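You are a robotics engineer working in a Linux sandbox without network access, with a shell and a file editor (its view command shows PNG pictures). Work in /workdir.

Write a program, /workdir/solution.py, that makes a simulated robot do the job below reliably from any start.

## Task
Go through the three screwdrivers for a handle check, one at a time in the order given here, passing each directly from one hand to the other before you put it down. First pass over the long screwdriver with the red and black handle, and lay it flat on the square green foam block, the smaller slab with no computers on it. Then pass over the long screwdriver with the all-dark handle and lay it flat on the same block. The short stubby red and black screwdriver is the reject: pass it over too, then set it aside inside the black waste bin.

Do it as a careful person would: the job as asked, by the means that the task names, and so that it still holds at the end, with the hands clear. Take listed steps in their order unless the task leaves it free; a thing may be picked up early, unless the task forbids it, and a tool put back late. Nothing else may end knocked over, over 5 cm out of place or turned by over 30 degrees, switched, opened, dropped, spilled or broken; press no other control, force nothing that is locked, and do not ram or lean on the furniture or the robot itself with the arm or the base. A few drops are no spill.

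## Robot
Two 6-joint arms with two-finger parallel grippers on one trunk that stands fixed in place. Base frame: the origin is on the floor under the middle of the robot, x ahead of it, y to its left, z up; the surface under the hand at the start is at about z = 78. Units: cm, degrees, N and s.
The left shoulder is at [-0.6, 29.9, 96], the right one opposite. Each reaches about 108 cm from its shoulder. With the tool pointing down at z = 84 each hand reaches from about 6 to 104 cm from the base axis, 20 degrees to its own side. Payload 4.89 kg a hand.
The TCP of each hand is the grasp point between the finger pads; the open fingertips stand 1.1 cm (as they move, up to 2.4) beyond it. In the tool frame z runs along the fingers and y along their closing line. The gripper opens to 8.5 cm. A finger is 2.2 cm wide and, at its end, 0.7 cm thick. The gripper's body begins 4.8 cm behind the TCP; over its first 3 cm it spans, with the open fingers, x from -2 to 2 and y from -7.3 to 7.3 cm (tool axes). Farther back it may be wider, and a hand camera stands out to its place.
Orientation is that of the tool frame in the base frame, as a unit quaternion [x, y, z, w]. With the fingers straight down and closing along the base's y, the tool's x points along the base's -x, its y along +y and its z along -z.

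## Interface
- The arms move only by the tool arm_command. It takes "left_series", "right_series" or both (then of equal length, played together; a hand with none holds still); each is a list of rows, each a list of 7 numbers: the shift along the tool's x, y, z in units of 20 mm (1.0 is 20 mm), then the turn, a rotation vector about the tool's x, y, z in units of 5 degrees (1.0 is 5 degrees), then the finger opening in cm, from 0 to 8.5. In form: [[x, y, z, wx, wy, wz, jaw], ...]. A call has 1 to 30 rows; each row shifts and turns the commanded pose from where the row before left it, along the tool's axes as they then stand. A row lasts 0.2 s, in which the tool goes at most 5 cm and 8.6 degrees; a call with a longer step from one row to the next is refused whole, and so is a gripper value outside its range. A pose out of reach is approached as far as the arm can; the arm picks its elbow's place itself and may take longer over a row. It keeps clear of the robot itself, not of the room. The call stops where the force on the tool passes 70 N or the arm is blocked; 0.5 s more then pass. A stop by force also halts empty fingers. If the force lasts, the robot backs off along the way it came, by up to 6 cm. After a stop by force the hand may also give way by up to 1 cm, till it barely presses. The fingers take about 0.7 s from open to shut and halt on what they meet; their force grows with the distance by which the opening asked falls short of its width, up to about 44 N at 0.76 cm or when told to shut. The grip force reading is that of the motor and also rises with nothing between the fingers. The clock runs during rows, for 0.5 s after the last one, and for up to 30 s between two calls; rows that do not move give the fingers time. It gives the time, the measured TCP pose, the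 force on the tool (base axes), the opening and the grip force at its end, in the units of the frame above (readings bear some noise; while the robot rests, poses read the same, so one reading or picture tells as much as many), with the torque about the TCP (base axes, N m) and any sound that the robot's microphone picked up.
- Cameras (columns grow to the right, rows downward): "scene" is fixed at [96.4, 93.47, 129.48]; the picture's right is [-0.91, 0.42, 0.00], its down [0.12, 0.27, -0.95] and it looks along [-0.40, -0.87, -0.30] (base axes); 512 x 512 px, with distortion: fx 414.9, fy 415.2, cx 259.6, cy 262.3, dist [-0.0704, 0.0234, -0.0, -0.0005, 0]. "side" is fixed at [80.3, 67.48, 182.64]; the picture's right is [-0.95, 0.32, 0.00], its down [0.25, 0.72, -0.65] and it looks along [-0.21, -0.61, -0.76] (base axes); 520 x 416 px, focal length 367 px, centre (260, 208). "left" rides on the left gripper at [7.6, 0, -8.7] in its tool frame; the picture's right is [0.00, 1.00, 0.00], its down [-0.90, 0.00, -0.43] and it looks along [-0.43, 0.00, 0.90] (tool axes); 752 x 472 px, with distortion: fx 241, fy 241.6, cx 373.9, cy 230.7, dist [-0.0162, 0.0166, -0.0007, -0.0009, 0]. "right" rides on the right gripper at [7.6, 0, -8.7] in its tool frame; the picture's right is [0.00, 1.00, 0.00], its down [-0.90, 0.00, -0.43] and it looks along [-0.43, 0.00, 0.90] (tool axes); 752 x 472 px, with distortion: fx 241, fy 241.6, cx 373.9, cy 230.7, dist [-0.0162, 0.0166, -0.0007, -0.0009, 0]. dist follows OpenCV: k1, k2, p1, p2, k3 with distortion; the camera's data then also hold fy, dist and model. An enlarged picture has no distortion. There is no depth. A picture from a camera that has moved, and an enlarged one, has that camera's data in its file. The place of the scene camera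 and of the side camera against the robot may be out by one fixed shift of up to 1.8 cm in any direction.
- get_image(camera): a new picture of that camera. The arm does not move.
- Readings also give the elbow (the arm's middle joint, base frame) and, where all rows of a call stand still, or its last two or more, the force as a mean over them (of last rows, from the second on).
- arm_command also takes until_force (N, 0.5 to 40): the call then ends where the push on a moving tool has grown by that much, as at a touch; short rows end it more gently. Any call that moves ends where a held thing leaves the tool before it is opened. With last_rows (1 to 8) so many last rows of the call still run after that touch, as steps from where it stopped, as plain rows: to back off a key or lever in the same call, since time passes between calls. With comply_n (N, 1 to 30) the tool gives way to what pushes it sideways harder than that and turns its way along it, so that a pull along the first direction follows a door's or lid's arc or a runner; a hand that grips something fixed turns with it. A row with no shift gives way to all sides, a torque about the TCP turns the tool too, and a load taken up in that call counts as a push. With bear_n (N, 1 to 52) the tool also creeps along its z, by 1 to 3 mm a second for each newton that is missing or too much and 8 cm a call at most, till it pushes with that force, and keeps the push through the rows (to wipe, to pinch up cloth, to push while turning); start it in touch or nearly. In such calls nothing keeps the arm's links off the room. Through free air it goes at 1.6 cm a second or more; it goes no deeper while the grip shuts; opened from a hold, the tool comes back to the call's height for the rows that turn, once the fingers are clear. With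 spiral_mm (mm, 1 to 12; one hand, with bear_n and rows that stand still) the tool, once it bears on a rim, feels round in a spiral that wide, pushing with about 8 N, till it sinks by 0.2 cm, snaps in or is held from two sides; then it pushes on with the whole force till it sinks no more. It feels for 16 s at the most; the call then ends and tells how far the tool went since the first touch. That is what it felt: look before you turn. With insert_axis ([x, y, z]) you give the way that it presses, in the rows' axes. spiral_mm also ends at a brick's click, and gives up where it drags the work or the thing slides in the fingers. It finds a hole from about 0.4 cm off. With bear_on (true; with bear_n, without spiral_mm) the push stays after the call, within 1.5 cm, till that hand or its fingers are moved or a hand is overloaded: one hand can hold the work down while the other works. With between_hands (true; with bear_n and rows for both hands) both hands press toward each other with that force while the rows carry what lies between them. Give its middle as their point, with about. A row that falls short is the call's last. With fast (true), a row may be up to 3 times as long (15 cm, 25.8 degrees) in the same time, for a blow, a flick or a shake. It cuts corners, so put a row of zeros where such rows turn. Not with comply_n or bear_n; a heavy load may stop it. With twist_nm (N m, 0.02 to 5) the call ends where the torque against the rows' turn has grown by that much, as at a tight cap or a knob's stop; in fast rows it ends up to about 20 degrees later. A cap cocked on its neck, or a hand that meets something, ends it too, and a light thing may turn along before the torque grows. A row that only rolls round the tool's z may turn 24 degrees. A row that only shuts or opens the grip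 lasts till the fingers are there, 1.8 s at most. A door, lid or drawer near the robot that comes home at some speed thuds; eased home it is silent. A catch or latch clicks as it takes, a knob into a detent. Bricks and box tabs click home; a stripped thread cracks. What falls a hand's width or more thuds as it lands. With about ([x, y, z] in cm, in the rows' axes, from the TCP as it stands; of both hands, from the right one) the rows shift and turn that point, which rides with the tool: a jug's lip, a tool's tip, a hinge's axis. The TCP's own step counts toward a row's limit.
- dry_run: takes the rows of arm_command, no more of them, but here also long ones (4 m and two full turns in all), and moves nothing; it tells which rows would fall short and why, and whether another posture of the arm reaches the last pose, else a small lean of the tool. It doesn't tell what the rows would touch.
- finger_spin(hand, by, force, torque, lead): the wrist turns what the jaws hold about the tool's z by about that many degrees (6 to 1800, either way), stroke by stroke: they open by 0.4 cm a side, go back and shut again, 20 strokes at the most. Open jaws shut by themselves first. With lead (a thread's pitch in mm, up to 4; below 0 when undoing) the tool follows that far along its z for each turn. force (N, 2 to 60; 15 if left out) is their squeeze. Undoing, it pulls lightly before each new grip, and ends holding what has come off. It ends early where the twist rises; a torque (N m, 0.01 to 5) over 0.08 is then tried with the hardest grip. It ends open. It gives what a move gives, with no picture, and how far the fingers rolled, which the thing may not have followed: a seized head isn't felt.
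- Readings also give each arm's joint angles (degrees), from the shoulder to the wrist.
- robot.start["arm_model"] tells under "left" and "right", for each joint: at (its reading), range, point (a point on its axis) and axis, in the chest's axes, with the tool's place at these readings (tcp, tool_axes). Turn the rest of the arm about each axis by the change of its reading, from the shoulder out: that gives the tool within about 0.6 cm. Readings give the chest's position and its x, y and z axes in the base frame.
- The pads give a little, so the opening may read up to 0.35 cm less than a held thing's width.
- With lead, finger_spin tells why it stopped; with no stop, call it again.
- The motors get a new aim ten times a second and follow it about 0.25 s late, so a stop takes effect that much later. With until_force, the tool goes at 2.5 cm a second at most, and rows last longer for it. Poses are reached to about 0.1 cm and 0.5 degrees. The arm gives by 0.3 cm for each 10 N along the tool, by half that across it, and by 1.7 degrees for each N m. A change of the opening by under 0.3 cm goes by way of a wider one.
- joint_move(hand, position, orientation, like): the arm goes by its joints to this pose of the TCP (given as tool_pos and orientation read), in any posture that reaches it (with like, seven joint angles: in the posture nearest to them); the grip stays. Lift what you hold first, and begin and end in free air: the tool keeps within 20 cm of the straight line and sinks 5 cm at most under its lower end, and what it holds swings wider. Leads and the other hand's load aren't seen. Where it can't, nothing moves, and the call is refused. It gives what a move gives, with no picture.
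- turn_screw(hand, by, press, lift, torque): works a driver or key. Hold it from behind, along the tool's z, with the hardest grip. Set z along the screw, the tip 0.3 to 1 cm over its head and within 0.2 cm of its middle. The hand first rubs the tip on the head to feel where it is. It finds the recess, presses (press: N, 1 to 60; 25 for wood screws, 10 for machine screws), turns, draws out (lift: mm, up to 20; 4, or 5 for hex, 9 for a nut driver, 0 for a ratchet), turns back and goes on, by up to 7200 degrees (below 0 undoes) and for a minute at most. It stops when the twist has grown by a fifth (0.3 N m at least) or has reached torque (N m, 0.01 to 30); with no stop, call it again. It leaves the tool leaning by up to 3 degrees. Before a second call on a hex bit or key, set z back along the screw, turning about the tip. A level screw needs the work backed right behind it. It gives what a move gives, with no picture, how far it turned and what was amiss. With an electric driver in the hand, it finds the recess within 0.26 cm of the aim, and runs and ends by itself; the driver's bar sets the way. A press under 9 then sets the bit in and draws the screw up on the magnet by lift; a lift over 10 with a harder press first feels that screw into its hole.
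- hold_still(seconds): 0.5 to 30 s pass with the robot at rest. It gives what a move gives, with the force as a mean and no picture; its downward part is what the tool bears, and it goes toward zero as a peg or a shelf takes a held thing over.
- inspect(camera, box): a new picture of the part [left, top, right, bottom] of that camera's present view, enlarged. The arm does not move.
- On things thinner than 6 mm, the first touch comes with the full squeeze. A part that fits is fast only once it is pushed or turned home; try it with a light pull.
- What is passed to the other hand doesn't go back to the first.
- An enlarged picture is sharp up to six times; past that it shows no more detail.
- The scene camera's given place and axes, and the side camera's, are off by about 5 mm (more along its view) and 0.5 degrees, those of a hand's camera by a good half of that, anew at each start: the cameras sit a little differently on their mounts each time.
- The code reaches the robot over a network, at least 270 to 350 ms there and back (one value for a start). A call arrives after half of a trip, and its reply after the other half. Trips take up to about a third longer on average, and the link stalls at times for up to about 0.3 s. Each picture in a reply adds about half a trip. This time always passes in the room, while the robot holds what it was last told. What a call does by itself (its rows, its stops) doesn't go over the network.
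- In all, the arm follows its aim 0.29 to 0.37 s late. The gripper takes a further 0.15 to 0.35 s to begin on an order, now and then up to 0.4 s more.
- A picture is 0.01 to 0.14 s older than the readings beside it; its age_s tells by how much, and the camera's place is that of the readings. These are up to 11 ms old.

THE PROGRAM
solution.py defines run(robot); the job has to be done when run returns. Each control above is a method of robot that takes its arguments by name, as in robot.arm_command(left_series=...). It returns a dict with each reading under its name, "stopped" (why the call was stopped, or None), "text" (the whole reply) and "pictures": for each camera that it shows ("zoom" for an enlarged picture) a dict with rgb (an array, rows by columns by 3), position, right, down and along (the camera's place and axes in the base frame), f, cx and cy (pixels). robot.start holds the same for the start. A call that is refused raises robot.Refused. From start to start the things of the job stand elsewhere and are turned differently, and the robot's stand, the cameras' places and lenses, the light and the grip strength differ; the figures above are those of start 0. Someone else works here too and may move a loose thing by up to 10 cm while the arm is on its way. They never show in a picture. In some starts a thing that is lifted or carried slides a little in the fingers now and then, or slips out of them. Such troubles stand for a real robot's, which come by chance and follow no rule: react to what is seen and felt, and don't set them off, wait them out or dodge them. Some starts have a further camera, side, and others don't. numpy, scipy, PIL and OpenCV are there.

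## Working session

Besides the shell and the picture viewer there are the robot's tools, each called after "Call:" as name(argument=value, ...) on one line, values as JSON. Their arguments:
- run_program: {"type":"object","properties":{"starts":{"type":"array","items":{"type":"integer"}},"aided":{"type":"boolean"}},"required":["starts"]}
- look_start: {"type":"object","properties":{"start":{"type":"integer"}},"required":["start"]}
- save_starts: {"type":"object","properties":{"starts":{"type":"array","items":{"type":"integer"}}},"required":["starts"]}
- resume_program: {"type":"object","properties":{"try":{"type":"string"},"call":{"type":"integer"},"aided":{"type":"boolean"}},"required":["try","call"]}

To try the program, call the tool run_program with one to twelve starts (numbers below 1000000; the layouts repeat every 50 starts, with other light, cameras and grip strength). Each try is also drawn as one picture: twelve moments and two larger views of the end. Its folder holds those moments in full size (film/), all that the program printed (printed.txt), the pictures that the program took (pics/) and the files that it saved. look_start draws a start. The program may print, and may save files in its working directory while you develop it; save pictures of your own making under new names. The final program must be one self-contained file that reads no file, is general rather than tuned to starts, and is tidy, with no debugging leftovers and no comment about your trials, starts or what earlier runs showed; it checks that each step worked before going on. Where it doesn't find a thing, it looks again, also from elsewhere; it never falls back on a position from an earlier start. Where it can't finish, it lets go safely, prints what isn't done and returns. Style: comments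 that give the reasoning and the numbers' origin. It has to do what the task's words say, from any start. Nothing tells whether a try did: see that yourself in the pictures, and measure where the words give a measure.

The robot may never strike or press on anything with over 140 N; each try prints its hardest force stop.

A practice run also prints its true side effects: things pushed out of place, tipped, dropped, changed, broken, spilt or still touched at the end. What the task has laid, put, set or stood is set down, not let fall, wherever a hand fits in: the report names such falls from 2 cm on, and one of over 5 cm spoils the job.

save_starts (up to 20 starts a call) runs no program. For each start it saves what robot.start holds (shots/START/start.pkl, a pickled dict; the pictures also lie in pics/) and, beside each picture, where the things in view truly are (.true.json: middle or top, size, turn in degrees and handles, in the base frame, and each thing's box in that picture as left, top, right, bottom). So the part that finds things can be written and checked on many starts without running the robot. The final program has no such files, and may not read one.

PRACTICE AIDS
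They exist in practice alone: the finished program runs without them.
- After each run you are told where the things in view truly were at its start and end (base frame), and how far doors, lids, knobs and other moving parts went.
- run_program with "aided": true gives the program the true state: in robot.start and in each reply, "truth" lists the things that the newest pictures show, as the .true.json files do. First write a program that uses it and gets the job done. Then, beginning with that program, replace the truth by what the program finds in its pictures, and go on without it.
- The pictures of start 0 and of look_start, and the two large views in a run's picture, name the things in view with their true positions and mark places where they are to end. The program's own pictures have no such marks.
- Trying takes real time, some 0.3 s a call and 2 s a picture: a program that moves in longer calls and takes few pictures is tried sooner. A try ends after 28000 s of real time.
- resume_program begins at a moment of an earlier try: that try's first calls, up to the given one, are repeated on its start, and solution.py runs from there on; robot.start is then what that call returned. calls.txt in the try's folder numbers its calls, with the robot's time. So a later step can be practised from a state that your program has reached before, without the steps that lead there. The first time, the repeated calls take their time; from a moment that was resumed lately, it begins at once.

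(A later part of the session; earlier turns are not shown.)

Call:
run_program(starts=[0,1,2,3,4,5], aided=true)

```text
start 0: the program ran to its end; ended at 293 s after 131 calls; force stops 0; side effects: foam block was pushed out of place; picture: runs/007_start0/film.png
truly, at the start (base frame, cm): flat screwdriver middle [59.9, 38.3, 79.5], turned -48.0 degrees; foam block middle [70.5, -0.3, 79.2], turned 6.0 degrees; cross screwdriver middle [56.3, -39.5, 79.5], turned 174.0 degrees; stubby screwdriver middle [55.3, -18.1, 79.6], turned -52.0 degrees; waste bin middle [83.2, -35.5, 91.5], turned -166.0 degrees
truly, at the end (base frame, cm): flat screwdriver middle [78.3, 16.7, 82.0], turned 82.0 degrees; foam block middle [74.0, 9.3, 79.2], turned 19.0 degrees; cross screwdriver middle [70.6, 8.9, 82.0], turned -99.0 degrees; stubby screwdriver middle [79.3, -38.0, 79.7], turned -139.0 degrees; waste bin middle [83.2, -35.5, 91.5], turned -166.0 degrees; network cable middle [50.3, 14.6, 78.3]
truly, parts that move: grey cable a-end plug latch turns from 0 (shut) to 4 (open) degrees: -0 at the start, -0 to -0 on the way, -0 at the end; yellow cable b-end plug latch turns from 0 (shut) to 4 (open) degrees: -0 at the start, -0 to -0 on the way, -0 at the end; yellow cable a-end plug latch turns from 0 (shut) to 4 (open) degrees: -0 at the start, -0 to -0 on the way, -0 at the end; charge level button slides from 0 (shut) to 1 (open) mm: -0 at the start, -0 to -0 on the way, -0 at the end; node 1 cooling fan turns from 0 (shut) to 360 (open) degrees: -0 at the start, -0 to -0 on the way, -0 at the end
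3.0, 9), 'stubby': ([55.3, -18.1, 79.6], -52.0, 0), 'waste': ([83.2, -35.5, 91.5], -166.0, 0)}
   overfoam left t 160.9 grip pt off [ 0.17  0.04 -0.09] axis off [-0.06 -0.03 -0.11] tilt 9 w 3.28
   ! 81 168.2 stopped in row 13 (left hand): the force on the tool changed by as much as was asked; the commanded pose now l [] 3.28 8.54
   down left t 169.8 grip pt off [ 0.15 -0.04 -0.11] axis off [-0.06 -0.02 -0.11] tilt 9 w 3.28
   z [-0.02  0.05 -0.14] {'name': 'cross screwdriver', 'centre': [70.3, 9.0, 82.9], 'size': [20.4, 3.4, 3.1], 'yaw': -99.0, 'tilt': 9, 'foot_top_z': [80.0, 85.7], 'handles': [[71.1, 14.6, 82.2]]}
{'name': 'cross screwdriver', 'centre': [70.6, 8.9, 82.0], 'size': [20.4, 3.4, 3.1], 'yaw': -99.0, 'tilt': 0, 'foot_top_z': [80.5, 83.6], 'handles': [[71.5, 14.4, 82.0]]}
after {'flat': ([78.3, 16.7, 82.0], 82.0, 65), 'foam': ([74.0, 9.3, 79.2], 19.0, 0), 'cross': ([70.6, 8.9, 82.0], -99.0, 0), 'stubby': ([55.3, -18.1, 79.6], -52.0, 0), 'waste': ([83.2, -35.5, 91.5], -166.0, 0)}
== stubby
   lifted left t 204.6 grip pt off [-0.06 -0.    0.23] axis off [ 0.   -0.01  0.  ] tilt 1 w 3.59
   offer left t 213.2 grip pt off [-0.12  0.01  0.22] axis off [-0.01  0.05 -0.08] tilt 54 w 3.59
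   shift [0.33 0.16 0.15]
   taker err [-0.02 -0.05 -0.  ]
   both left t 224.4 grip pt off [-0.12  0.02  0.24] axis off [-0.01  0.05 -0.09] tilt 52 w 3.59
   both right t 224.4 grip pt off [-0.38  0.2   0.09] axis off [-0.06  0.04  0.05] tilt 52 w 0.62
   taken right t 232.1 grip pt off [-0.41  0.17  0.19] axis off [-0.07  0.03  0.05] tilt 52 w 0.62
   overbin right t 259.3 grip pt off [-0.1   0.73 -0.02] axis off [-0.01  0.13  0.02] tilt 106 w 0.62
   ! 122 272.0 stopped in row 27 (right hand): the force on the tool changed by as much as was asked; the commanded pose now  [] 8.51 0.62
   inbin right t 273.6 grip pt off [-0.12  0.69 -0.05] axis off [-0.01  0.13  0.02] tilt 106 w 0.62
   z [ 0.07  0.03 -0.65] {'name': 'stubby screwdriver', 'centre': [81.6, -36.1, 82.8], 'size': [9.5, 3.6, 3.3], 'yaw': -140.0, 'tilt': 106, 'foot_top_z': [77.5, 88.1], 'handles': [[82.7, -35.1, 80.6]]}
{'name': 'stubby screwdriver', 'centre': [79.3, -38.0, 79.7], 'size': [9.5, 3.6, 3.3], 'yaw': -139.0, 'tilt': 114, 'foot_top_z': [76.5, 82.9], 'handles': [[81.2, -36.3, 80.2]]}
after {'flat': ([78.3, 16.7, 82.0], 82.0, 65), 'foam': ([74.0, 9.3, 79.2], 19.0, 0), 'cross': ([70.6, 8.9, 82.0], -99.0, 0), 'stubby': ([79.3, -38.0, 79.7], -139.0, 114), 'waste': ([83.2, -35.5, 91.5], -166.0, 0)}

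start 1: the program ran to its end; ended at 298 s after 133 calls; force stops 0; side effects: none; picture: runs/007_start1/film.png
truly, at the start (base frame, cm): flat screwdriver middle [69.6, 32.5, 79.5], turned -86.0 degrees; foam block middle [87.3, -2.5, 79.2], turned -78.0 degrees; cross screwdriver middle [63.0, -32.0, 79.5], turned 90.0 degrees; stubby screwdriver middle [60.0, -7.7, 79.6], turned 18.0 degrees; waste bin middle [80.9, -35.9, 91.5], turned 171.0 degrees
truly, at the end (base frame, cm): flat screwdriver middle [86.4, 1.0, 82.0], turned 180.0 degrees; foam block middle [87.2, -2.6, 79.2], turned -78.0 degrees; cross screwdriver middle [85.9, -5.9, 82.0], turned 179.0 degrees; stubby screwdriver middle [77.1, -38.8, 79.8], turned -136.0 degrees; waste bin middle [80.9, -35.9, 91.5], turned 171.0 degrees; network cable middle [55.3, 14.6, 78.3]
truly, parts that move: power strip switch turns from -11 (shut) to 11 (open) degrees: -11 at the start, -11 to -11 on the way, -11 at the end; node 1 cooling fan turns from 0 (shut) to 360 (open) degrees: -0 at the start, -0 to -0 on the way, -0 at the end; yellow cable b-end plug latch turns from 0 (shut) to 4 (open) degrees: -0 at the start, -0 to -0 on the way, -0 at the end; yellow cable a-end plug latch turns from 0 (shut) to 4 (open) degrees: -0 at the start, -0 to -0 on the way, -0 at the end; charge level button slides from 0 (shut) to 1 (open) mm: -0 at the start, -0 to -0 on the way, -0 at the end; node 1 power button slides from 0 (shut) to 1 (open) mm: -0 at the start, -0 to -0 on the way, -0 at the end
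2] tilt 9 w 3.26
   taken left t 145.2 grip pt off [0.27 0.05 0.04] axis off [0.   0.04 0.  ] tilt 9 w 3.26
   overfoam left t 155.0 grip pt off [0.28 0.06 0.03] axis off [0.01 0.03 0.02] tilt 2 w 3.26
   ! 81 162.8 stopped in row 16 (left hand): the force on the tool changed by as much as was asked; the commanded pose now l [] 3.26 8.53
   down left t 164.4 grip pt off [0.28 0.08 0.02] axis off [0.   0.04 0.  ] tilt 1 w 3.26
   z [-0.1  -0.08 -0.18] {'name': 'cross screwdriver', 'centre': [85.9, -5.9, 81.7], 'size': [20.4, 3.4, 3.1], 'yaw': 179.0, 'tilt': 1, 'foot_top_z': [80.2, 83.3], 'handles': [[91.6, -6.0, 81.7]]}
{'name': 'cross screwdriver', 'centre': [85.9, -5.9, 82.0], 'size': [20.4, 3.4, 3.1], 'yaw': 179.0, 'tilt': 0, 'foot_top_z': [80.5, 83.6], 'handles': [[91.6, -6.0, 82.0]]}
after {'flat': ([86.4, 1.0, 82.0], 180.0, 0), 'foam': ([87.2, -2.6, 79.2], -78.0, 0), 'cross': ([85.9, -5.9, 82.0], 179.0, 0), 'stubby': ([60.0, -7.7, 79.6], 18.0, 0), 'waste': ([80.9, -35.9, 91.5], 171.0, 0)}
== stubby
   lifted left t 200.4 grip pt off [-0.03  0.03  0.36] axis off [ 0.01 -0.   -0.04] tilt 1 w 3.54
   offer left t 218.7 grip pt off [-0.04  0.02  0.28] axis off [ 0.01 -0.04 -0.05] tilt 49 w 3.47
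   shift [ 0.16 -0.02 -0.1 ]
   taker err [ 0.05 -0.2  -0.06]
   both left t 229.4 grip pt off [-0.07 -0.02  0.27] axis off [ 0.01 -0.02 -0.07] tilt 48 w 3.45
   both right t 229.4 grip pt off [-0.1   0.33  0.18] axis off [-0.03  0.06  0.03] tilt 48 w 0.61
   taken right t 237.2 grip pt off [-0.24  0.15  0.27] axis off [-0.06  0.03  0.05] tilt 48 w 0.61
   overbin right t 265.6 grip pt off [0.06 0.81 0.1 ] axis off [0.02 0.15 0.  ] tilt 101 w 0.61
   ! 124 278.0 stopped in row 26 (right hand): the force on the tool changed by as much as was asked; the commanded pose now  [] 8.54 0.61
   inbin right t 279.6 grip pt off [ 0.22  0.65 -0.03] axis off [ 0.06  0.12 -0.03] tilt 103 w 0.61
   z [ 0.06  0.03 -0.4 ] {'name': 'stubby screwdriver', 'centre': [79.4, -36.4, 82.9], 'size': [9.5, 3.6, 3.3], 'yaw': -138.0, 'tilt': 103, 'foot_top_z': [77.6, 88.2], 'handles': [[80.3, -35.5, 80.6]]}
{'name': 'stubby screwdriver', 'centre': [77.1, -38.8, 79.8], 'size': [9.5, 3.6, 3.3], 'yaw': -136.0, 'tilt': 114, 'foot_top_z': [76.7, 82.8], 'handles': [[78.9, -37.0, 80.2]]}
after {'flat': ([86.4, 1.0, 82.0], 180.0, 0), 'foam': ([87.2, -2.6, 79.2], -78.0, 0), 'cross': ([85.9, -5.9, 82.0], 179.0, 0), 'stubby': ([77.1, -38.8, 79.8], -136.0, 114), 'waste': ([80.9, -35.9, 91.5], 171.0, 0)}

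start 2: the program ran to its end; ended at 313 s after 146 calls; force stops 0; side effects: none; picture: runs/007_start2/film.png
truly, at the start (base frame, cm): flat screwdriver middle [55.0, 38.2, 79.5], turned -171.0 degrees; foam block middle [73.2, 9.2, 79.2], turned 128.0 degrees; cross screwdriver middle [59.8, -43.1, 79.5], turned 50.0 degrees; stubby screwdriver middle [49.9, -16.6, 79.6], turned 161.0 degrees; waste bin middle [84.2, -28.1, 91.5], turned 78.0 degrees
truly, at the end (base frame, cm): flat screwdriver middle [70.5, 11.6, 82.0], turned -153.0 degrees; foam block middle [73.2, 9.3, 79.2], turned 128.0 degrees; cross screwdriver middle [73.9, 5.8, 82.0], turned -153.0 degrees; stubby screwdriver middle [80.3, -30.6, 79.7], turned -144.0 degrees; waste bin middle [84.2, -28.1, 91.5], turned 78.0 degrees; network cable middle [50.3, 14.6, 78.3]
truly, parts that move: node 1 cooling fan turns from 0 (shut) to 360 (open) degrees: -0 at the start, -0 to -0 on the way, -0 at the end; power strip switch turns from -11 (shut) to 11 (open) degrees: -11 at the start, -11 to -11 on the way, -11 at the end; yellow cable b-end plug latch turns from 0 (shut) to 4 (open) degrees: -0 at the start, -0 to -0 on the way, -0 at the end; yellow cable a-end plug latch turns from 0 (shut) to 4 (open) degrees: -0 at the start, -0 to -0 on the way, -0 at the end; node 1 power button slides from 0 (shut) to 1 (open) mm: -0 at the start, -0 to -0 on the way, -0 at the end; charge level button slides from 0 (shut) to 1 (open) mm: -0 at the start, -0 to -0 on the way, -0 at the end
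 -0.] tilt 1 w 3.28
   taken left t 168.0 grip pt off [-0.04  0.01  0.13] axis off [0. 0. 0.] tilt 1 w 3.28
   overfoam left t 178.5 grip pt off [-0.03 -0.02  0.08] axis off [ 0.01 -0.01  0.02] tilt 2 w 3.28
   ! 96 185.8 stopped in row 15 (left hand): the force on the tool changed by as much as was asked; the commanded pose now l [] 3.28 8.51
   down left t 187.3 grip pt off [-0.02 -0.01  0.05] axis off [ 0. -0.  0.] tilt 1 w 3.28
   z [ 0.02 -0.01 -0.19] {'name': 'cross screwdriver', 'centre': [73.9, 5.8, 81.8], 'size': [20.4, 3.4, 3.1], 'yaw': -153.0, 'tilt': 1, 'foot_top_z': [80.3, 83.4], 'handles': [[79.0, 8.4, 81.8]]}
{'name': 'cross screwdriver', 'centre': [73.9, 5.8, 82.0], 'size': [20.4, 3.4, 3.1], 'yaw': -153.0, 'tilt': 0, 'foot_top_z': [80.5, 83.6], 'handles': [[79.0, 8.4, 82.0]]}
after {'flat': ([70.5, 11.6, 82.0], -153.0, 0), 'foam': ([73.2, 9.3, 79.2], 128.0, 0), 'cross': ([73.9, 5.8, 82.0], -153.0, 0), 'stubby': ([49.9, -16.6, 79.6], 161.0, 0), 'waste': ([84.2, -28.1, 91.5], 78.0, 0)}
== stubby
   lifted left t 221.1 grip pt off [-0.04  0.02  0.14] axis off [ 0.    0.02 -0.03] tilt 0 w 3.56
   offer left t 232.0 grip pt off [0.01 0.02 0.15] axis off [ 0.01 -0.05 -0.08] tilt 53 w 3.56
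   shift [0.27 0.25 0.16]
   taker err [ 0.03  0.01 -0.06]
   both left t 243.1 grip pt off [-0.06  0.01  0.16] axis off [ 0.01 -0.07 -0.06] tilt 51 w 3.47
   both right t 243.1 grip pt off [-0.32  0.11  0.17] axis off [-0.06  0.02  0.05] tilt 51 w 0.59
   taken right t 250.8 grip pt off [-0.32  0.26  0.07] axis off [-0.05  0.05  0.04] tilt 51 w 0.59
   overbin right t 280.4 grip pt off [-0.03  0.65  0.03] axis off [-0.01  0.11  0.02] tilt 101 w 0.59
   ! 137 292.7 stopped in row 26 (right hand): the force on the tool changed by as much as was asked; the commanded pose now  [] 8.52 0.59
   inbin right t 294.3 grip pt off [ 0.03  0.55 -0.07] axis off [0.  0.1 0. ] tilt 105 w 0.59
   z [ 0.02  0.05 -0.64] {'name': 'stubby screwdriver', 'centre': [82.7, -28.7, 82.8], 'size': [9.5, 3.6, 3.3], 'yaw': -134.0, 'tilt': 105, 'foot_top_z': [77.5, 88.1], 'handles': [[83.7, -27.7, 80.6]]}
{'name': 'stubby screwdriver', 'centre': [80.3, -30.6, 79.7], 'size': [9.5, 3.6, 3.3], 'yaw': -144.0, 'tilt': 114, 'foot_top_z': [76.5, 82.9], 'handles': [[82.3, -29.1, 80.2]]}
after {'flat': ([70.5, 11.6, 82.0], -153.0, 0), 'foam': ([73.2, 9.3, 79.2], 128.0, 0), 'cross': ([73.9, 5.8, 82.0], -153.0, 0), 'stubby': ([80.3, -30.6, 79.7], -144.0, 114), 'waste': ([84.2, -28.1, 91.5], 78.0, 0)}

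start 3: the program ran to its end; ended at 281 s after 130 calls; force stops 0; side effects: none; picture: runs/007_start3/film.png
truly, at the start (base frame, cm): flat screwdriver middle [54.8, 22.6, 79.5], turned -80.0 degrees; foam block middle [75.4, 1.8, 79.2], turned -167.0 degrees; cross screwdriver middle [51.1, -39.6, 79.5], turned 71.0 degrees; stubby screwdriver middle [41.0, -15.1, 79.6], turned -112.0 degrees; waste bin middle [76.4, -34.1, 91.5], turned -162.0 degrees
truly, at the end (base frame, cm): flat screwdriver middle [71.7, 2.8, 82.0], turned 93.0 degrees; foam block middle [75.4, 1.8, 79.2], turned -167.0 degrees; cross screwdriver middle [78.8, 3.1, 82.0], turned 91.0 degrees; stubby screwdriver middle [73.2, -36.2, 79.7], turned -132.0 degrees; waste bin middle [76.4, -34.1, 91.5], turned -162.0 degrees
truly, parts that move: yellow cable b-end plug latch turns from 0 (shut) to 4 (open) degrees: -0 at the start, -0 to -0 on the way, -0 at the end; yellow cable a-end plug latch turns from 0 (shut) to 4 (open) degrees: -0 at the start, -0 to -0 on the way, -0 at the end; charge level button slides from 0 (shut) to 1 (open) mm: -0 at the start, -0 to -0 on the way, -0 at the end
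 -0.  ] tilt 1 w 3.23
   taken left t 138.8 grip pt off [0.26 0.04 0.27] axis off [-0.    0.02 -0.  ] tilt 1 w 3.23
   overfoam left t 147.9 grip pt off [ 0.27 -0.01  0.28] axis off [-0.    0.01  0.  ] tilt 1 w 3.23
   ! 79 154.8 stopped in row 12 (left hand): the force on the tool changed by as much as was asked; the commanded pose now l [] 3.23 8.53
   down left t 156.4 grip pt off [0.26 0.05 0.25] axis off [0.01 0.02 0.02] tilt 1 w 3.23
   z [0.02 0.05 0.28] {'name': 'cross screwdriver', 'centre': [78.9, 3.1, 81.9], 'size': [20.4, 3.4, 3.1], 'yaw': 91.0, 'tilt': 1, 'foot_top_z': [80.2, 83.6], 'handles': [[79.0, -2.6, 82.0]]}
{'name': 'cross screwdriver', 'centre': [78.8, 3.1, 82.0], 'size': [20.4, 3.4, 3.1], 'yaw': 91.0, 'tilt': 0, 'foot_top_z': [80.5, 83.6], 'handles': [[79.0, -2.6, 82.0]]}
after {'flat': ([71.7, 2.8, 82.0], 93.0, 0), 'foam': ([75.4, 1.8, 79.2], -167.0, 0), 'cross': ([78.8, 3.1, 82.0], 91.0, 0), 'stubby': ([41.0, -15.1, 79.6], -112.0, 0), 'waste': ([76.4, -34.1, 91.5], -162.0, 0)}
== stubby
   lifted left t 191.7 grip pt off [ 0.13 -0.   -0.02] axis off [ 0.    0.01 -0.  ] tilt 1 w 3.56
   offer left t 200.5 grip pt off [0.07 0.02 0.02] axis off [ 0.01 -0.03 -0.12] tilt 54 w 3.56
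   shift [0.37 0.41 0.25]
   taker err [-0.03 -0.1   0.02]
   both left t 211.3 grip pt off [ 0.11 -0.01 -0.01] axis off [ 0.01 -0.02 -0.09] tilt 53 w 3.56
   both right t 211.3 grip pt off [-0.01  0.24 -0.04] axis off [-0.03  0.05  0.03] tilt 53 w 0.58
   taken right t 219.9 grip pt off [-0.17  0.21  0.11] axis off [-0.07  0.02  0.05] tilt 51 w 0.56
   overbin right t 248.6 grip pt off [ 0.19  0.6  -0.17] axis off [0.01 0.1  0.  ] tilt 106 w 0.56
   ! 121 260.9 stopped in row 26 (right hand): the force on the tool changed by as much as was asked; the commanded pose now  [] 8.54 0.56
   inbin right t 262.4 grip pt off [ 0.29  0.73 -0.17] axis off [0.02 0.13 0.  ] tilt 106 w 0.56
   z [-0.09  0.05 -0.7 ] {'name': 'stubby screwdriver', 'centre': [75.0, -34.6, 82.8], 'size': [9.5, 3.6, 3.3], 'yaw': -139.0, 'tilt': 106, 'foot_top_z': [77.5, 88.1], 'handles': [[76.0, -33.6, 80.6]]}
{'name': 'stubby screwdriver', 'centre': [73.2, -36.2, 79.7], 'size': [9.5, 3.6, 3.3], 'yaw': -132.0, 'tilt': 114, 'foot_top_z': [76.5, 82.9], 'handles': [[74.9, -34.3, 80.2]]}
after {'flat': ([71.7, 2.8, 82.0], 93.0, 0), 'foam': ([75.4, 1.8, 79.2], -167.0, 0), 'cross': ([78.8, 3.1, 82.0], 91.0, 0), 'stubby': ([73.2, -36.2, 79.7], -132.0, 114), 'waste': ([76.4, -34.1, 91.5], -162.0, 0)}

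start 4: the program ran to its end; ended at 285 s after 129 calls; force stops 0; side effects: none; picture: runs/007_start4/film.png
truly, at the start (base frame, cm): flat screwdriver middle [57.5, 15.0, 79.5], turned 121.0 degrees; foam block middle [80.2, -4.8, 79.2], turned -162.0 degrees; cross screwdriver middle [51.1, -37.4, 79.5], turned 56.0 degrees; stubby screwdriver middle [41.8, -15.9, 79.6], turned -56.0 degrees; waste bin middle [72.8, -36.9, 91.5], turned 1.0 degrees
truly, at the end (base frame, cm): flat screwdriver middle [77.3, -3.9, 82.0], turned 97.0 degrees; foam block middle [80.1, -4.9, 79.2], turned -162.0 degrees; cross screwdriver middle [83.4, -3.5, 82.0], turned 98.0 degrees; stubby screwdriver middle [68.4, -38.9, 79.7], turned -148.0 degrees; waste bin middle [72.8, -36.9, 91.5], turned 1.0 degrees
truly, parts that move: yellow cable b-end plug latch turns from 0 (shut) to 4 (open) degrees: -0 at the start, -0 to -0 on the way, -0 at the end; yellow cable a-end plug latch turns from 0 (shut) to 4 (open) degrees: -0 at the start, -0 to -0 on the way, -0 at the end; charge level button slides from 0 (shut) to 1 (open) mm: -0 at the start, -0 to -0 on the way, -0 at the end; monitor power button slides from 0 (shut) to 2 (open) mm: -0 at the start, -0 to -0 on the way, -0 at the end
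 1 w 3.24
   taken left t 145.6 grip pt off [-0.06 -0.04 -0.21] axis off [-0.    0.01 -0.  ] tilt 1 w 3.24
   overfoam left t 155.1 grip pt off [-0.02 -0.07 -0.24] axis off [ 0. -0.  0.] tilt 1 w 3.24
   ! 79 162.9 stopped in row 16 (left hand): the force on the tool changed by as much as was asked; the commanded pose now l [] 3.24 8.52
   down left t 164.4 grip pt off [ 0.03 -0.05 -0.25] axis off [ 0.   -0.01  0.  ] tilt 1 w 3.24
   z [ 0.09  0.04 -0.33] {'name': 'cross screwdriver', 'centre': [83.3, -3.3, 81.9], 'size': [20.4, 3.4, 3.1], 'yaw': 98.0, 'tilt': 1, 'foot_top_z': [80.1, 83.6], 'handles': [[84.1, -8.9, 81.9]]}
{'name': 'cross screwdriver', 'centre': [83.4, -3.5, 82.0], 'size': [20.4, 3.4, 3.1], 'yaw': 98.0, 'tilt': 0, 'foot_top_z': [80.5, 83.6], 'handles': [[84.2, -9.1, 82.0]]}
after {'flat': ([77.3, -3.9, 82.0], 97.0, 22), 'foam': ([80.1, -4.9, 79.2], -162.0, 0), 'cross': ([83.4, -3.5, 82.0], 98.0, 0), 'stubby': ([41.8, -15.9, 79.6], -56.0, 0), 'waste': ([72.8, -36.9, 91.5], 1.0, 0)}
== stubby
   lifted left t 198.5 grip pt off [-0.15  0.01  0.23] axis off [-0.01 -0.03 -0.04] tilt 1 w 3.57
   offer left t 206.8 grip pt off [-0.06  0.01  0.19] axis off [-0.01  0.05 -0.09] tilt 53 w 3.57
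   shift [0.35 0.29 0.09]
   taker err [ 0.01 -0.06  0.02]
   both left t 217.4 grip pt off [-0.07 -0.04  0.23] axis off [-0.01  0.08 -0.09] tilt 53 w 3.57
   both right t 217.4 grip pt off [-0.45  0.16  0.3 ] axis off [-0.08  0.04  0.07] tilt 53 w 0.62
   taken right t 225.3 grip pt off [-0.41  0.14  0.19] axis off [-0.07  0.02  0.05] tilt 52 w 0.62
   overbin right t 252.6 grip pt off [-0.16  0.51  0.07] axis off [-0.03  0.1   0.03] tilt 106 w 0.62
   ! 120 265.1 stopped in row 25 (right hand): the force on the tool changed by as much as was asked; the commanded pose now  [] 8.53 0.62
   inbin right t 266.6 grip pt off [-0.02  0.56 -0.02] axis off [0.  0.1 0. ] tilt 107 w 0.62
   z [ 0.04  0.04 -0.58] {'name': 'stubby screwdriver', 'centre': [71.2, -37.4, 82.8], 'size': [9.5, 3.6, 3.3], 'yaw': -141.0, 'tilt': 107, 'foot_top_z': [77.5, 88.1], 'handles': [[72.3, -36.5, 80.6]]}
{'name': 'stubby screwdriver', 'centre': [68.4, -38.9, 79.7], 'size': [9.5, 3.6, 3.3], 'yaw': -148.0, 'tilt': 114, 'foot_top_z': [76.7, 82.8], 'handles': [[70.6, -37.5, 80.2]]}
after {'flat': ([77.3, -3.9, 82.0], 97.0, 22), 'foam': ([80.1, -4.9, 79.2], -162.0, 0), 'cross': ([83.4, -3.5, 82.0], 98.0, 0), 'stubby': ([68.4, -38.9, 79.7], -148.0, 114), 'waste': ([72.8, -36.9, 91.5], 1.0, 0)}

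start 5: the program ran to its end; ended at 303 s after 134 calls; force stops 0; side effects: none; picture: runs/007_start5/film.png
truly, at the start (base frame, cm): flat screwdriver middle [51.6, 38.7, 79.5], turned -161.0 degrees; foam block middle [77.1, -0.7, 79.2], turned -5.0 degrees; cross screwdriver middle [53.0, -32.0, 79.5], turned 90.0 degrees; stubby screwdriver middle [47.4, -12.8, 79.6], turned 88.0 degrees; waste bin middle [73.5, -31.0, 91.5], turned 125.0 degrees
truly, at the end (base frame, cm): flat screwdriver middle [74.4, 1.6, 82.0], turned 73.0 degrees; foam block middle [77.2, -0.7, 79.2], turned -5.0 degrees; cross screwdriver middle [80.6, -0.9, 82.0], turned 73.0 degrees; stubby screwdriver middle [69.6, -33.8, 79.7], turned -136.0 degrees; waste bin middle [73.5, -31.0, 91.5], turned 125.0 degrees
truly, parts that move: node 1 cooling fan turns from 0 (shut) to 360 (open) degrees: -0 at the start, -0 to -0 on the way, -0 at the end; power strip switch turns from -11 (shut) to 11 (open) degrees: -11 at the start, -11 to -11 on the way, -11 at the end; yellow cable b-end plug latch turns from 0 (shut) to 4 (open) degrees: -0 at the start, -0 to -0 on the way, -0 at the end; yellow cable a-end plug latch turns from 0 (shut) to 4 (open) degrees: -0 at the start, -0 to -0 on the way, -0 at the end; charge level button slides from 0 (shut) to 1 (open) mm: -0 at the start, -0 to -0 on the way, -0 at the end; monitor power button slides from 0 (shut) to 2 (open) mm: -0 at the start, -0 to -0 on the way, -0 at the end
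.    0.01] tilt 2 w 3.14
   taken left t 153.3 grip pt off [-0.02  0.    0.6 ] axis off [0.01 0.02 0.02] tilt 2 w 3.11
   overfoam left t 162.6 grip pt off [0.03 0.04 0.57] axis off [0.01 0.01 0.01] tilt 3 w 3.11
   ! 83 169.7 stopped in row 12 (left hand): the force on the tool changed by as much as was asked; the commanded pose now l [] 3.11 8.5
   down left t 171.3 grip pt off [-0.05  0.05  0.57] axis off [0.   0.01 0.  ] tilt 2 w 3.11
   z [-0.03  0.07  0.16] {'name': 'cross screwdriver', 'centre': [80.6, -0.9, 81.7], 'size': [20.4, 3.4, 3.1], 'yaw': 73.0, 'tilt': 2, 'foot_top_z': [80.1, 83.3], 'handles': [[79.0, -6.3, 81.7]]}
{'name': 'cross screwdriver', 'centre': [80.6, -0.9, 82.0], 'size': [20.4, 3.4, 3.1], 'yaw': 73.0, 'tilt': 0, 'foot_top_z': [80.5, 83.6], 'handles': [[79.0, -6.3, 82.0]]}
after {'flat': ([74.4, 1.6, 82.0], 73.0, 0), 'foam': ([77.2, -0.7, 79.2], -5.0, 0), 'cross': ([80.6, -0.9, 82.0], 73.0, 0), 'stubby': ([47.4, -12.8, 79.6], 88.0, 0), 'waste': ([73.5, -31.0, 91.5], 125.0, 0)}
== stubby
   lifted left t 206.4 grip pt off [ 0.12 -0.    0.16] axis off [ 0.   -0.03 -0.04] tilt 1 w 3.55
   offer left t 221.1 grip pt off [ 0.11 -0.06  0.19] axis off [ 0.01 -0.07 -0.11] tilt 52 w 3.51
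   shift [0.37 0.34 0.19]
   taker err [-0.23  0.03  0.11]
   both left t 232.1 grip pt off [ 0.05 -0.04  0.13] axis off [ 0.01 -0.05 -0.09] tilt 52 w 3.5
   both right t 232.1 grip pt off [-0.05  0.18  0.  ] axis off [-0.06  0.05  0.05] tilt 52 w 0.6
   taken right t 240.5 grip pt off [-0.15  0.3   0.05] axis off [-0.09  0.05  0.07] tilt 50 w 0.6
   overbin right t 269.0 grip pt off [ 0.23  0.72 -0.21] axis off [-0.01  0.13  0.02] tilt 105 w 0.6
   ! 125 282.4 stopped in row 27 (right hand): the force on the tool changed by as much as was asked; the commanded pose now  [] 8.48 0.6
   inbin right t 284.0 grip pt off [ 0.26  0.55 -0.23] axis off [0.   0.1  0.01] tilt 106 w 0.6
   z [-0.05  0.01 -0.77] {'name': 'stubby screwdriver', 'centre': [72.1, -31.5, 82.8], 'size': [9.5, 3.6, 3.3], 'yaw': -136.0, 'tilt': 106, 'foot_top_z': [77.5, 88.1], 'handles': [[73.1, -30.5, 80.6]]}
{'name': 'stubby screwdriver', 'centre': [69.6, -33.8, 79.7], 'size': [9.5, 3.6, 3.3], 'yaw': -136.0, 'tilt': 114, 'foot_top_z': [76.5, 82.9], 'handles': [[71.4, -32.0, 80.2]]}
after {'flat': ([74.4, 1.6, 82.0], 73.0, 0), 'foam': ([77.2, -0.7, 79.2], -5.0, 0), 'cross': ([80.6, -0.9, 82.0], 73.0, 0), 'stubby': ([69.6, -33.8, 79.7], -136.0, 114), 'waste': ([73.5, -31.0, 91.5], 125.0, 0)}
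```

```bash
cd /workdir; head -42 runs/007_start0/printed.txt | cut -c1-230; for s in 1 2 3 4 5; do echo "--- $s"; grep -n -E "moved|SLIP|!" runs/007_start$s/printed.txt | grep -v "changed by as much" | cut -c1-300; done
```

```text
start {'flat': ([59.9, 38.3, 79.5], -48.0, 0), 'foam': ([70.5, -0.3, 79.2], 6.0, 0), 'cross': ([56.3, -39.5, 79.5], 174.0, 0), 'stubby': ([55.3, -18.1, 79.6], -52.0, 0), 'waste': ([83.2, -35.5, 91.5], -166.0, 0)}
truth in move reply: 5
truth in move reply: 6
survey {'flat': ([59.9, 38.3, 79.5], -48.0, 0), 'foam': ([70.5, -0.3, 79.2], 6.0, 0), 'cross': ([56.3, -39.5, 79.5], 174.0, 0), 'stubby': ([55.3, -18.1, 79.6], -52.0, 0), 'waste': ([83.2, -35.5, 91.5], -166.0, 0)}
== flat
   lifted left t 28.9 grip pt off [-0.01 -0.06  0.05] axis off [0.   0.02 0.  ] tilt 0 w 3.36
   offer left t 38.0 grip pt off [ 0.07 -0.    0.12] axis off [-0.01  0.01 -0.01] tilt 0 w 3.36
   shift [ 0.17 -0.01  0.08]
   taker err [ 0.06  0.08 -0.03]
   both left t 49.0 grip pt off [0.08 0.01 0.11] axis off [-0.01  0.01 -0.01] tilt 0 w 3.36
   both right t 49.0 grip pt off [ 0.01 -0.06 -0.11] axis off [-0.01 -0.02 -0.01] tilt 0 w 3.27
   taken right t 56.8 grip pt off [ 0.02 -0.07 -0.11] axis off [-0.   -0.02  0.  ] tilt 0 w 3.27
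   overfoam right t 69.3 grip pt off [ 0.03 -0.02 -0.2 ] axis off [-0.   -0.01 -0.  ] tilt 1 w 3.27
   ! 38 76.9 stopped in row 15 (right hand): the force on the tool changed by as much as was asked; the commanded pose now  [] 8.53 3.27
   down right t 78.5 grip pt off [ 0.03 -0.04 -0.13] axis off [ 0.01 -0.02  0.01] tilt 1 w 3.27
   z [ 0.13 -0.01 -0.17] {'name': 'flat screwdriver', 'centre': [74.0, 0.5, 82.0], 'size': [21.4, 3.4, 3.1], 'yaw': 86.0, 'tilt': 1, 'foot_top_z': [80.3, 83.8], 'handles': [[73.6, -5.5, 82.1]]}
{'name': 'flat screwdriver', 'centre': [74.0, 0.5, 82.0], 'size': [21.4, 3.4, 3.1], 'yaw': 86.0, 'tilt': 0, 'foot_top_z': [80.5, 83.6], 'handles': [[73.7, -5.6, 82.0]]}
after {'flat': ([74.0, 0.5, 82.0], 86.0, 0), 'foam': ([70.5, -0.3, 79.2], 6.0, 0), 'cross': ([56.3, -39.5, 79.5], 174.0, 0), 'stubby': ([55.3, -18.1, 79.6], -52.0, 0), 'waste': ([83.2, -35.5, 91.5], -166.0, 0)}
== cross
   lifted right t 112.5 grip pt off [0.03 0.01 0.03] axis off [-0.   -0.01 -0.  ] tilt 0 w 3.21
   offer right t 121.4 grip pt off [-0.03 -0.    0.14] axis off [-0.   -0.02 -0.  ] tilt 3 w 3.19
   shift [-0.11  0.11  0.06]
   taker err [-0.04 -0.07 -0.06]
   both right t 132.2 grip pt off [-0.02  0.01  0.13] axis off [-0.   -0.02 -0.  ] tilt 3 w 3.19
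   both left t 132.2 grip pt off [ 0.1  -0.08 -0.17] axis off [0.   0.02 0.  ] tilt 3 w 3.29
   taken left t 140.3 grip pt off [ 0.09  0.05 -0.21] axis off [ 0. -0.  0.] tilt 3 w 3.29
   overfoam left t 152.7 grip pt off [ 0.16  0.01 -0.01] axis off [-0.06 -0.03 -0.12] tilt 9 w 3.28
foam moved {'flat': ([78.3, 16.7, 82.0], 82.0, 65), 'foam': ([74.0, 9.3, 79.2], 19.0, 0), 'cross': ([67.4, 0.8, 89.1], 83.0, 9), 'stubby': ([55.3, -18.1, 79.6], -52.0, 0), 'waste': ([83.2, -35.5, 91.5], -166.0, 0)}
   overfoam left t 160.9 grip pt off [ 0.17  0.04 -0.09] axis off [-0.06 -0.03 -0.11] tilt 9 w 3.28
   ! 81 168.2 stopped in row 13 (left hand): the force on the tool changed by as much as was asked; the commanded pose now l [] 3.28 8.54
   down left t 169.8 grip pt off [ 0.15 -0.04 -0.11] axis off [-0.06 -0.02 -0.11] tilt 9 w 3.28
   z [-0.02  0.05 -0.14] {'name': 'cross screwdriver', 'centre': [70.3, 9.0, 82.9], 'size': [20.4, 3.4, 3.1], 'yaw': -99.0, 'tilt': 9, 'foot_top_z': [80.0, 85.7], 'handles': [[71.1, 14.6, 82.2]]}
{'name': 'cross screwdriver', 'centre': [70.6, 8.9, 82.0], 'size': [20.4, 3.4, 3.1], 'yaw': -99.0, 'tilt': 0, 'foot_top_z': [80.5, 83.6], 'handles': [[71.5, 14.4, 82.0]]}
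after {'flat': ([78.3, 16.7, 82.0], 82.0, 65), 'foam': ([74.0, 9.3, 79.2], 19.0, 0), 'cross': ([70.6, 8.9, 82.0], -99.0, 0), 'stubby': ([55.3, -18.1, 79.6], -52.0, 0), 'waste': ([83.2, -35.5, 91.5], -166.0, 0)}
== stubby
   lifted left t 204.6 grip pt off [-0.06 -0.    0.23] axis off [ 0.   -0.01  0.  ] tilt 1 w 3.59
   offer left t 213.2 grip pt off [-0.12  0.01  0.22] axis off [-0.01  0.05 -0.08] tilt 54 w 3.59
   shift [0.33 0.16 0.15]
   taker err [-0.02 -0.05 -0.  ]
   both left t 224.4 grip pt off [-0.12  0.02  0.24] axis off [-0.01  0.05 -0.09] tilt 52 w 3.59
   both right t 224.4 grip pt off [-0.38  0.2   0.09] axis off [-0.06  0.04  0.05] tilt 52 w 0.62
   taken right t 232.1 grip pt off [-0.41  0.17  0.19] axis off [-0.07  0.03  0.05] tilt 52 w 0.62
--- 1
--- 2
6:   ! 16 28.6 stopped in row 8 (left hand): the held thing left the tool; the commanded pose is now the measured one [] 0.01 8.53
7:SLIP it slipped out of the left hand 30.2 [63.93 39.66 88.8 ] [ 45.9  -43.96 120.07]
--- 3
--- 4
--- 5
```

```bash
cd /workdir; ls runs/007_start0/film; grep -n "" runs/007_start0/calls.txt | sed -n 66,80p | cut -c1-200; head -14 runs/007_start2/printed.txt | cut -c1-330; grep -h "grip pt" runs/007_start[1-5]/printed.txt | grep -E "lifted|offer|taken|overfoam" | cut -c1-120 | awk 'NR<=60'
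```

```text
00_0s.png
01_18s.png
02_39s.png
03_57s.png
04_77s.png
05_99s.png
06_125s.png
07_141s.png
08_171s.png
09_205s.png
10_253s.png
11_293s.png
66:66 132.6 s get_image
67:67 133.2 s get_image
68:68 135.5 s arm_command
69:69 138.2 s arm_command
70:70 140.3 s arm_command
71:71 140.8 s get_image
72:72 141.4 s get_image
73:73 145.8 s arm_command
74:74 152.7 s arm_command
75:75 153.1 s get_image
76:76 153.7 s get_image
77:77 160.9 s arm_command
78:78 161.3 s get_image
79:79 161.8 s get_image
80:80 164.7 s arm_command
start {'flat': ([55.0, 38.2, 79.5], -171.0, 0), 'foam': ([73.2, 9.2, 79.2], 128.0, 0), 'cross': ([59.8, -43.1, 79.5], 50.0, 0), 'stubby': ([49.9, -16.6, 79.6], 161.0, 0), 'waste': ([84.2, -28.1, 91.5], 78.0, 0)}
truth in move reply: 5
truth in move reply: 6
survey {'flat': ([55.0, 38.2, 79.5], -171.0, 0), 'foam': ([73.2, 9.2, 79.2], 128.0, 0), 'cross': ([59.8, -43.1, 79.5], 50.0, 0), 'stubby': ([49.9, -16.6, 79.6], 161.0, 0), 'waste': ([84.2, -28.1, 91.5], 78.0, 0)}
== flat
   ! 16 28.6 stopped in row 8 (left hand): the held thing left the tool; the commanded pose is now the measured one [] 0.01 8.53
SLIP it slipped out of the left hand 30.2 [63.93 39.66 88.8 ] [ 45.9  -43.96 120.07]
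slipped {'flat': ([55.6, 37.9, 79.5], -171.0, 0), 'foam': ([73.2, 9.2, 79.2], 128.0, 0), 'cross': ([59.8, -43.1, 79.5], 50.0, 0), 'stubby': ([49.9, -16.6, 79.6], 161.0, 0), 'waste': ([84.2, -28.1, 91.5], 78.0, 0)}
survey {'flat': ([55.6, 37.9, 79.5], -171.0, 0), 'foam': ([73.2, 9.2, 79.2], 128.0, 0), 'cross': ([59.8, -43.1, 79.5], 50.0, 0), 'stubby': ([49.9, -16.6, 79.6], 161.0, 0), 'waste': ([84.2, -28.1, 91.5], 78.0, 0)}
== flat
   lifted left t 62.7 grip pt off [-0.18  0.02  0.3 ] axis off [ 0.   -0.01 -0.  ] tilt 0 w 3.32
   offer left t 71.6 grip pt off [-0.17 -0.06  0.25] axis off [-0.01  0.    0.01] tilt 2 w 3.3
   shift [ 0.1  -0.05 -0.39]
   taker err [0.03 0.19 0.08]
   lifted left t 28.2 grip pt off [0.22 0.   0.21] axis off [-0.01 -0.02 -0.02] tilt 1 w 3.35
   offer left t 37.2 grip pt off [0.24 0.02 0.23] axis off [-0.01 -0.02 -0.01] tilt 1 w 3.35
   taken right t 55.5 grip pt off [-0.04 -0.05  0.36] axis off [0.   0.02 0.  ] tilt 1 w 3.23
   overfoam right t 65.2 grip pt off [-0.1   0.05  0.42] axis off [0.01 0.02 0.01] tilt 1 w 3.23
   lifted right t 112.4 grip pt off [0.03 0.05 0.17] axis off [ 0.02  0.02 -0.01] tilt 0 w 3.35
   offer right t 126.9 grip pt off [0.09 0.03 0.09] axis off [-0.    0.02  0.  ] tilt 8 w 3.35
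   taken left t 145.2 grip pt off [0.27 0.05 0.04] axis off [0.   0.04 0.  ] tilt 9 w 3.26
   overfoam left t 155.0 grip pt off [0.28 0.06 0.03] axis off [0.01 0.03 0.02] tilt 2 w 3.26
   lifted left t 200.4 grip pt off [-0.03  0.03  0.36] axis off [ 0.01 -0.   -0.04] tilt 1 w 3.54
   offer left t 218.7 grip pt off [-0.04  0.02  0.28] axis off [ 0.01 -0.04 -0.05] tilt 49 w 3.47
   taken right t 237.2 grip pt off [-0.24  0.15  0.27] axis off [-0.06  0.03  0.05] tilt 48 w 0.61
   lifted left t 62.7 grip pt off [-0.18  0.02  0.3 ] axis off [ 0.   -0.01 -0.  ] tilt 0 w 3.32
   offer left t 71.6 grip pt off [-0.17 -0.06  0.25] axis off [-0.01  0.    0.01] tilt 2 w 3.3
   taken right t 90.0 grip pt off [0.51 0.02 0.32] axis off [ 0.01 -0.02  0.01] tilt 3 w 3.21
   overfoam right t 98.9 grip pt off [0.47 0.03 0.3 ] axis off [ 0.01 -0.01  0.01] tilt 3 w 3.21
   lifted right t 140.6 grip pt off [0.02 0.01 0.06] axis off [-0. -0. -0.] tilt 0 w 3.33
   offer right t 150.0 grip pt off [ 0.   -0.03 -0.02] axis off [0.01 0.   0.01] tilt 1 w 3.33
   taken left t 168.0 grip pt off [-0.04  0.01  0.13] axis off [0. 0. 0.] tilt 1 w 3.28
   overfoam left t 178.5 grip pt off [-0.03 -0.02  0.08] axis off [ 0.01 -0.01  0.02] tilt 2 w 3.28
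   lifted left t 221.1 grip pt off [-0.04  0.02  0.14] axis off [ 0.    0.02 -0.03] tilt 0 w 3.56
   offer left t 232.0 grip pt off [0.01 0.02 0.15] axis off [ 0.01 -0.05 -0.08] tilt 53 w 3.56
   taken right t 250.8 grip pt off [-0.32  0.26  0.07] axis off [-0.05  0.05  0.04] tilt 51 w 0.59
   lifted left t 28.6 grip pt off [-0.1   0.02  0.27] axis off [-0.01  0.01 -0.01] tilt 0 w 3.38
   offer left t 36.3 grip pt off [-0.15  0.06  0.29] axis off [-0.01  0.01 -0.01] tilt 0 w 3.38
   taken right t 55.7 grip pt off [ 0.15 -0.06  0.25] axis off [ 0.   -0.02  0.01] tilt 1 w 3.26
   overfoam right t 67.7 grip pt off [ 0.17 -0.04  0.22] axis off [-0.   -0.01 -0.  ] tilt 1 w 3.26
   lifted right t 111.3 grip pt off [ 0.11 -0.04  0.13] axis off [ 0.   -0.02  0.  ] tilt 1 w 3.36
   offer right t 120.8 grip pt off [0.05 0.   0.09] axis off [ 0.   -0.01 -0.  ] tilt 1 w 3.36
   taken left t 138.8 grip pt off [0.26 0.04 0.27] axis off [-0.    0.02 -0.  ] tilt 1 w 3.23
   overfoam left t 147.9 grip pt off [ 0.27 -0.01  0.28] axis off [-0.    0.01  0.  ] tilt 1 w 3.23
   lifted left t 191.7 grip pt off [ 0.13 -0.   -0.02] axis off [ 0.    0.01 -0.  ] tilt 1 w 3.56
   offer left t 200.5 grip pt off [0.07 0.02 0.02] axis off [ 0.01 -0.03 -0.12] tilt 54 w 3.56
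   taken right t 219.9 grip pt off [-0.17  0.21  0.11] axis off [-0.07  0.02  0.05] tilt 51 w 0.56
   lifted left t 29.8 grip pt off [0.03 0.02 0.16] axis off [-0.01 -0.02 -0.01] tilt 1 w 3.36
   offer left t 44.1 grip pt off [0.15 0.07 0.38] axis off [-0.09 -0.04 -0.19] tilt 12 w 3.35
   taken right t 62.4 grip pt off [-0.13  0.03 -0.41] axis off [-0.1   0.03 -0.18] tilt 12 w 3.2
   overfoam right t 74.5 grip pt off [-0.2   0.04 -0.32] axis off [-0.1   0.02 -0.18] tilt 12 w 3.2
   lifted right t 117.5 grip pt off [ 0.01 -0.04  0.16] axis off [-0.01  0.02 -0.02] tilt 1 w 3.32
   offer right t 126.7 grip pt off [-0.08 -0.04  0.01] axis off [0.   0.02 0.  ] tilt 1 w 3.32
   taken left t 145.6 grip pt off [-0.06 -0.04 -0.21] axis off [-0.    0.01 -0.  ] tilt 1 w 3.24
   overfoam left t 155.1 grip pt off [-0.02 -0.07 -0.24] axis off [ 0. -0.  0.] tilt 1 w 3.24
   lifted left t 198.5 grip pt off [-0.15  0.01  0.23] axis off [-0.01 -0.03 -0.04] tilt 1 w 3.57
   offer left t 206.8 grip pt off [-0.06  0.01  0.19] axis off [-0.01  0.05 -0.09] tilt 53 w 3.57
   taken right t 225.3 grip pt off [-0.41  0.14  0.19] axis off [-0.07  0.02  0.05] tilt 52 w 0.62
   lifted left t 31.0 grip pt off [-0.05 -0.05  0.17] axis off [ 0.    0.03 -0.  ] tilt 0 w 3.36
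   offer left t 39.9 grip pt off [-0.01  0.01  0.18] axis off [-0.01  0.02  0.  ] tilt 8 w 3.36
   taken right t 59.4 grip pt off [0.65 0.   0.06] axis off [0.   0.01 0.  ] tilt 9 w 3.31
   overfoam right t 74.2 grip pt off [0.68 0.03 0.08] axis off [0.01 0.01 0.03] tilt 3 w 3.26
   lifted right t 120.1 grip pt off [ 0.1  -0.05  0.08] axis off [-0.01  0.   -0.02] tilt 0 w 3.36
   offer right t 134.3 grip pt off [ 0.17  0.01 -0.02] axis off [ 0.01 -0.01  0.01] tilt 2 w 3.33
   taken left t 153.3 grip pt off [-0.02  0.    0.6 ] axis off [0.01 0.02 0.02] tilt 2 w 3.11
   overfoam left t 162.6 grip pt off [0.03 0.04 0.57] axis off [0.01 0.01 0.01] tilt 3 w 3.11
   lifted left t 206.4 grip pt off [ 0.12 -0.    0.16] axis off [ 0.   -0.03 -0.04] tilt 1 w 3.55
   offer left t 221.1 grip pt off [ 0.11 -0.06  0.19] axis off [ 0.01 -0.07 -0.11] tilt 52 w 3.51
   taken right t 240.5 grip pt off [-0.15  0.3   0.05] axis off [-0.09  0.05  0.07] tilt 50 w 0.6
```

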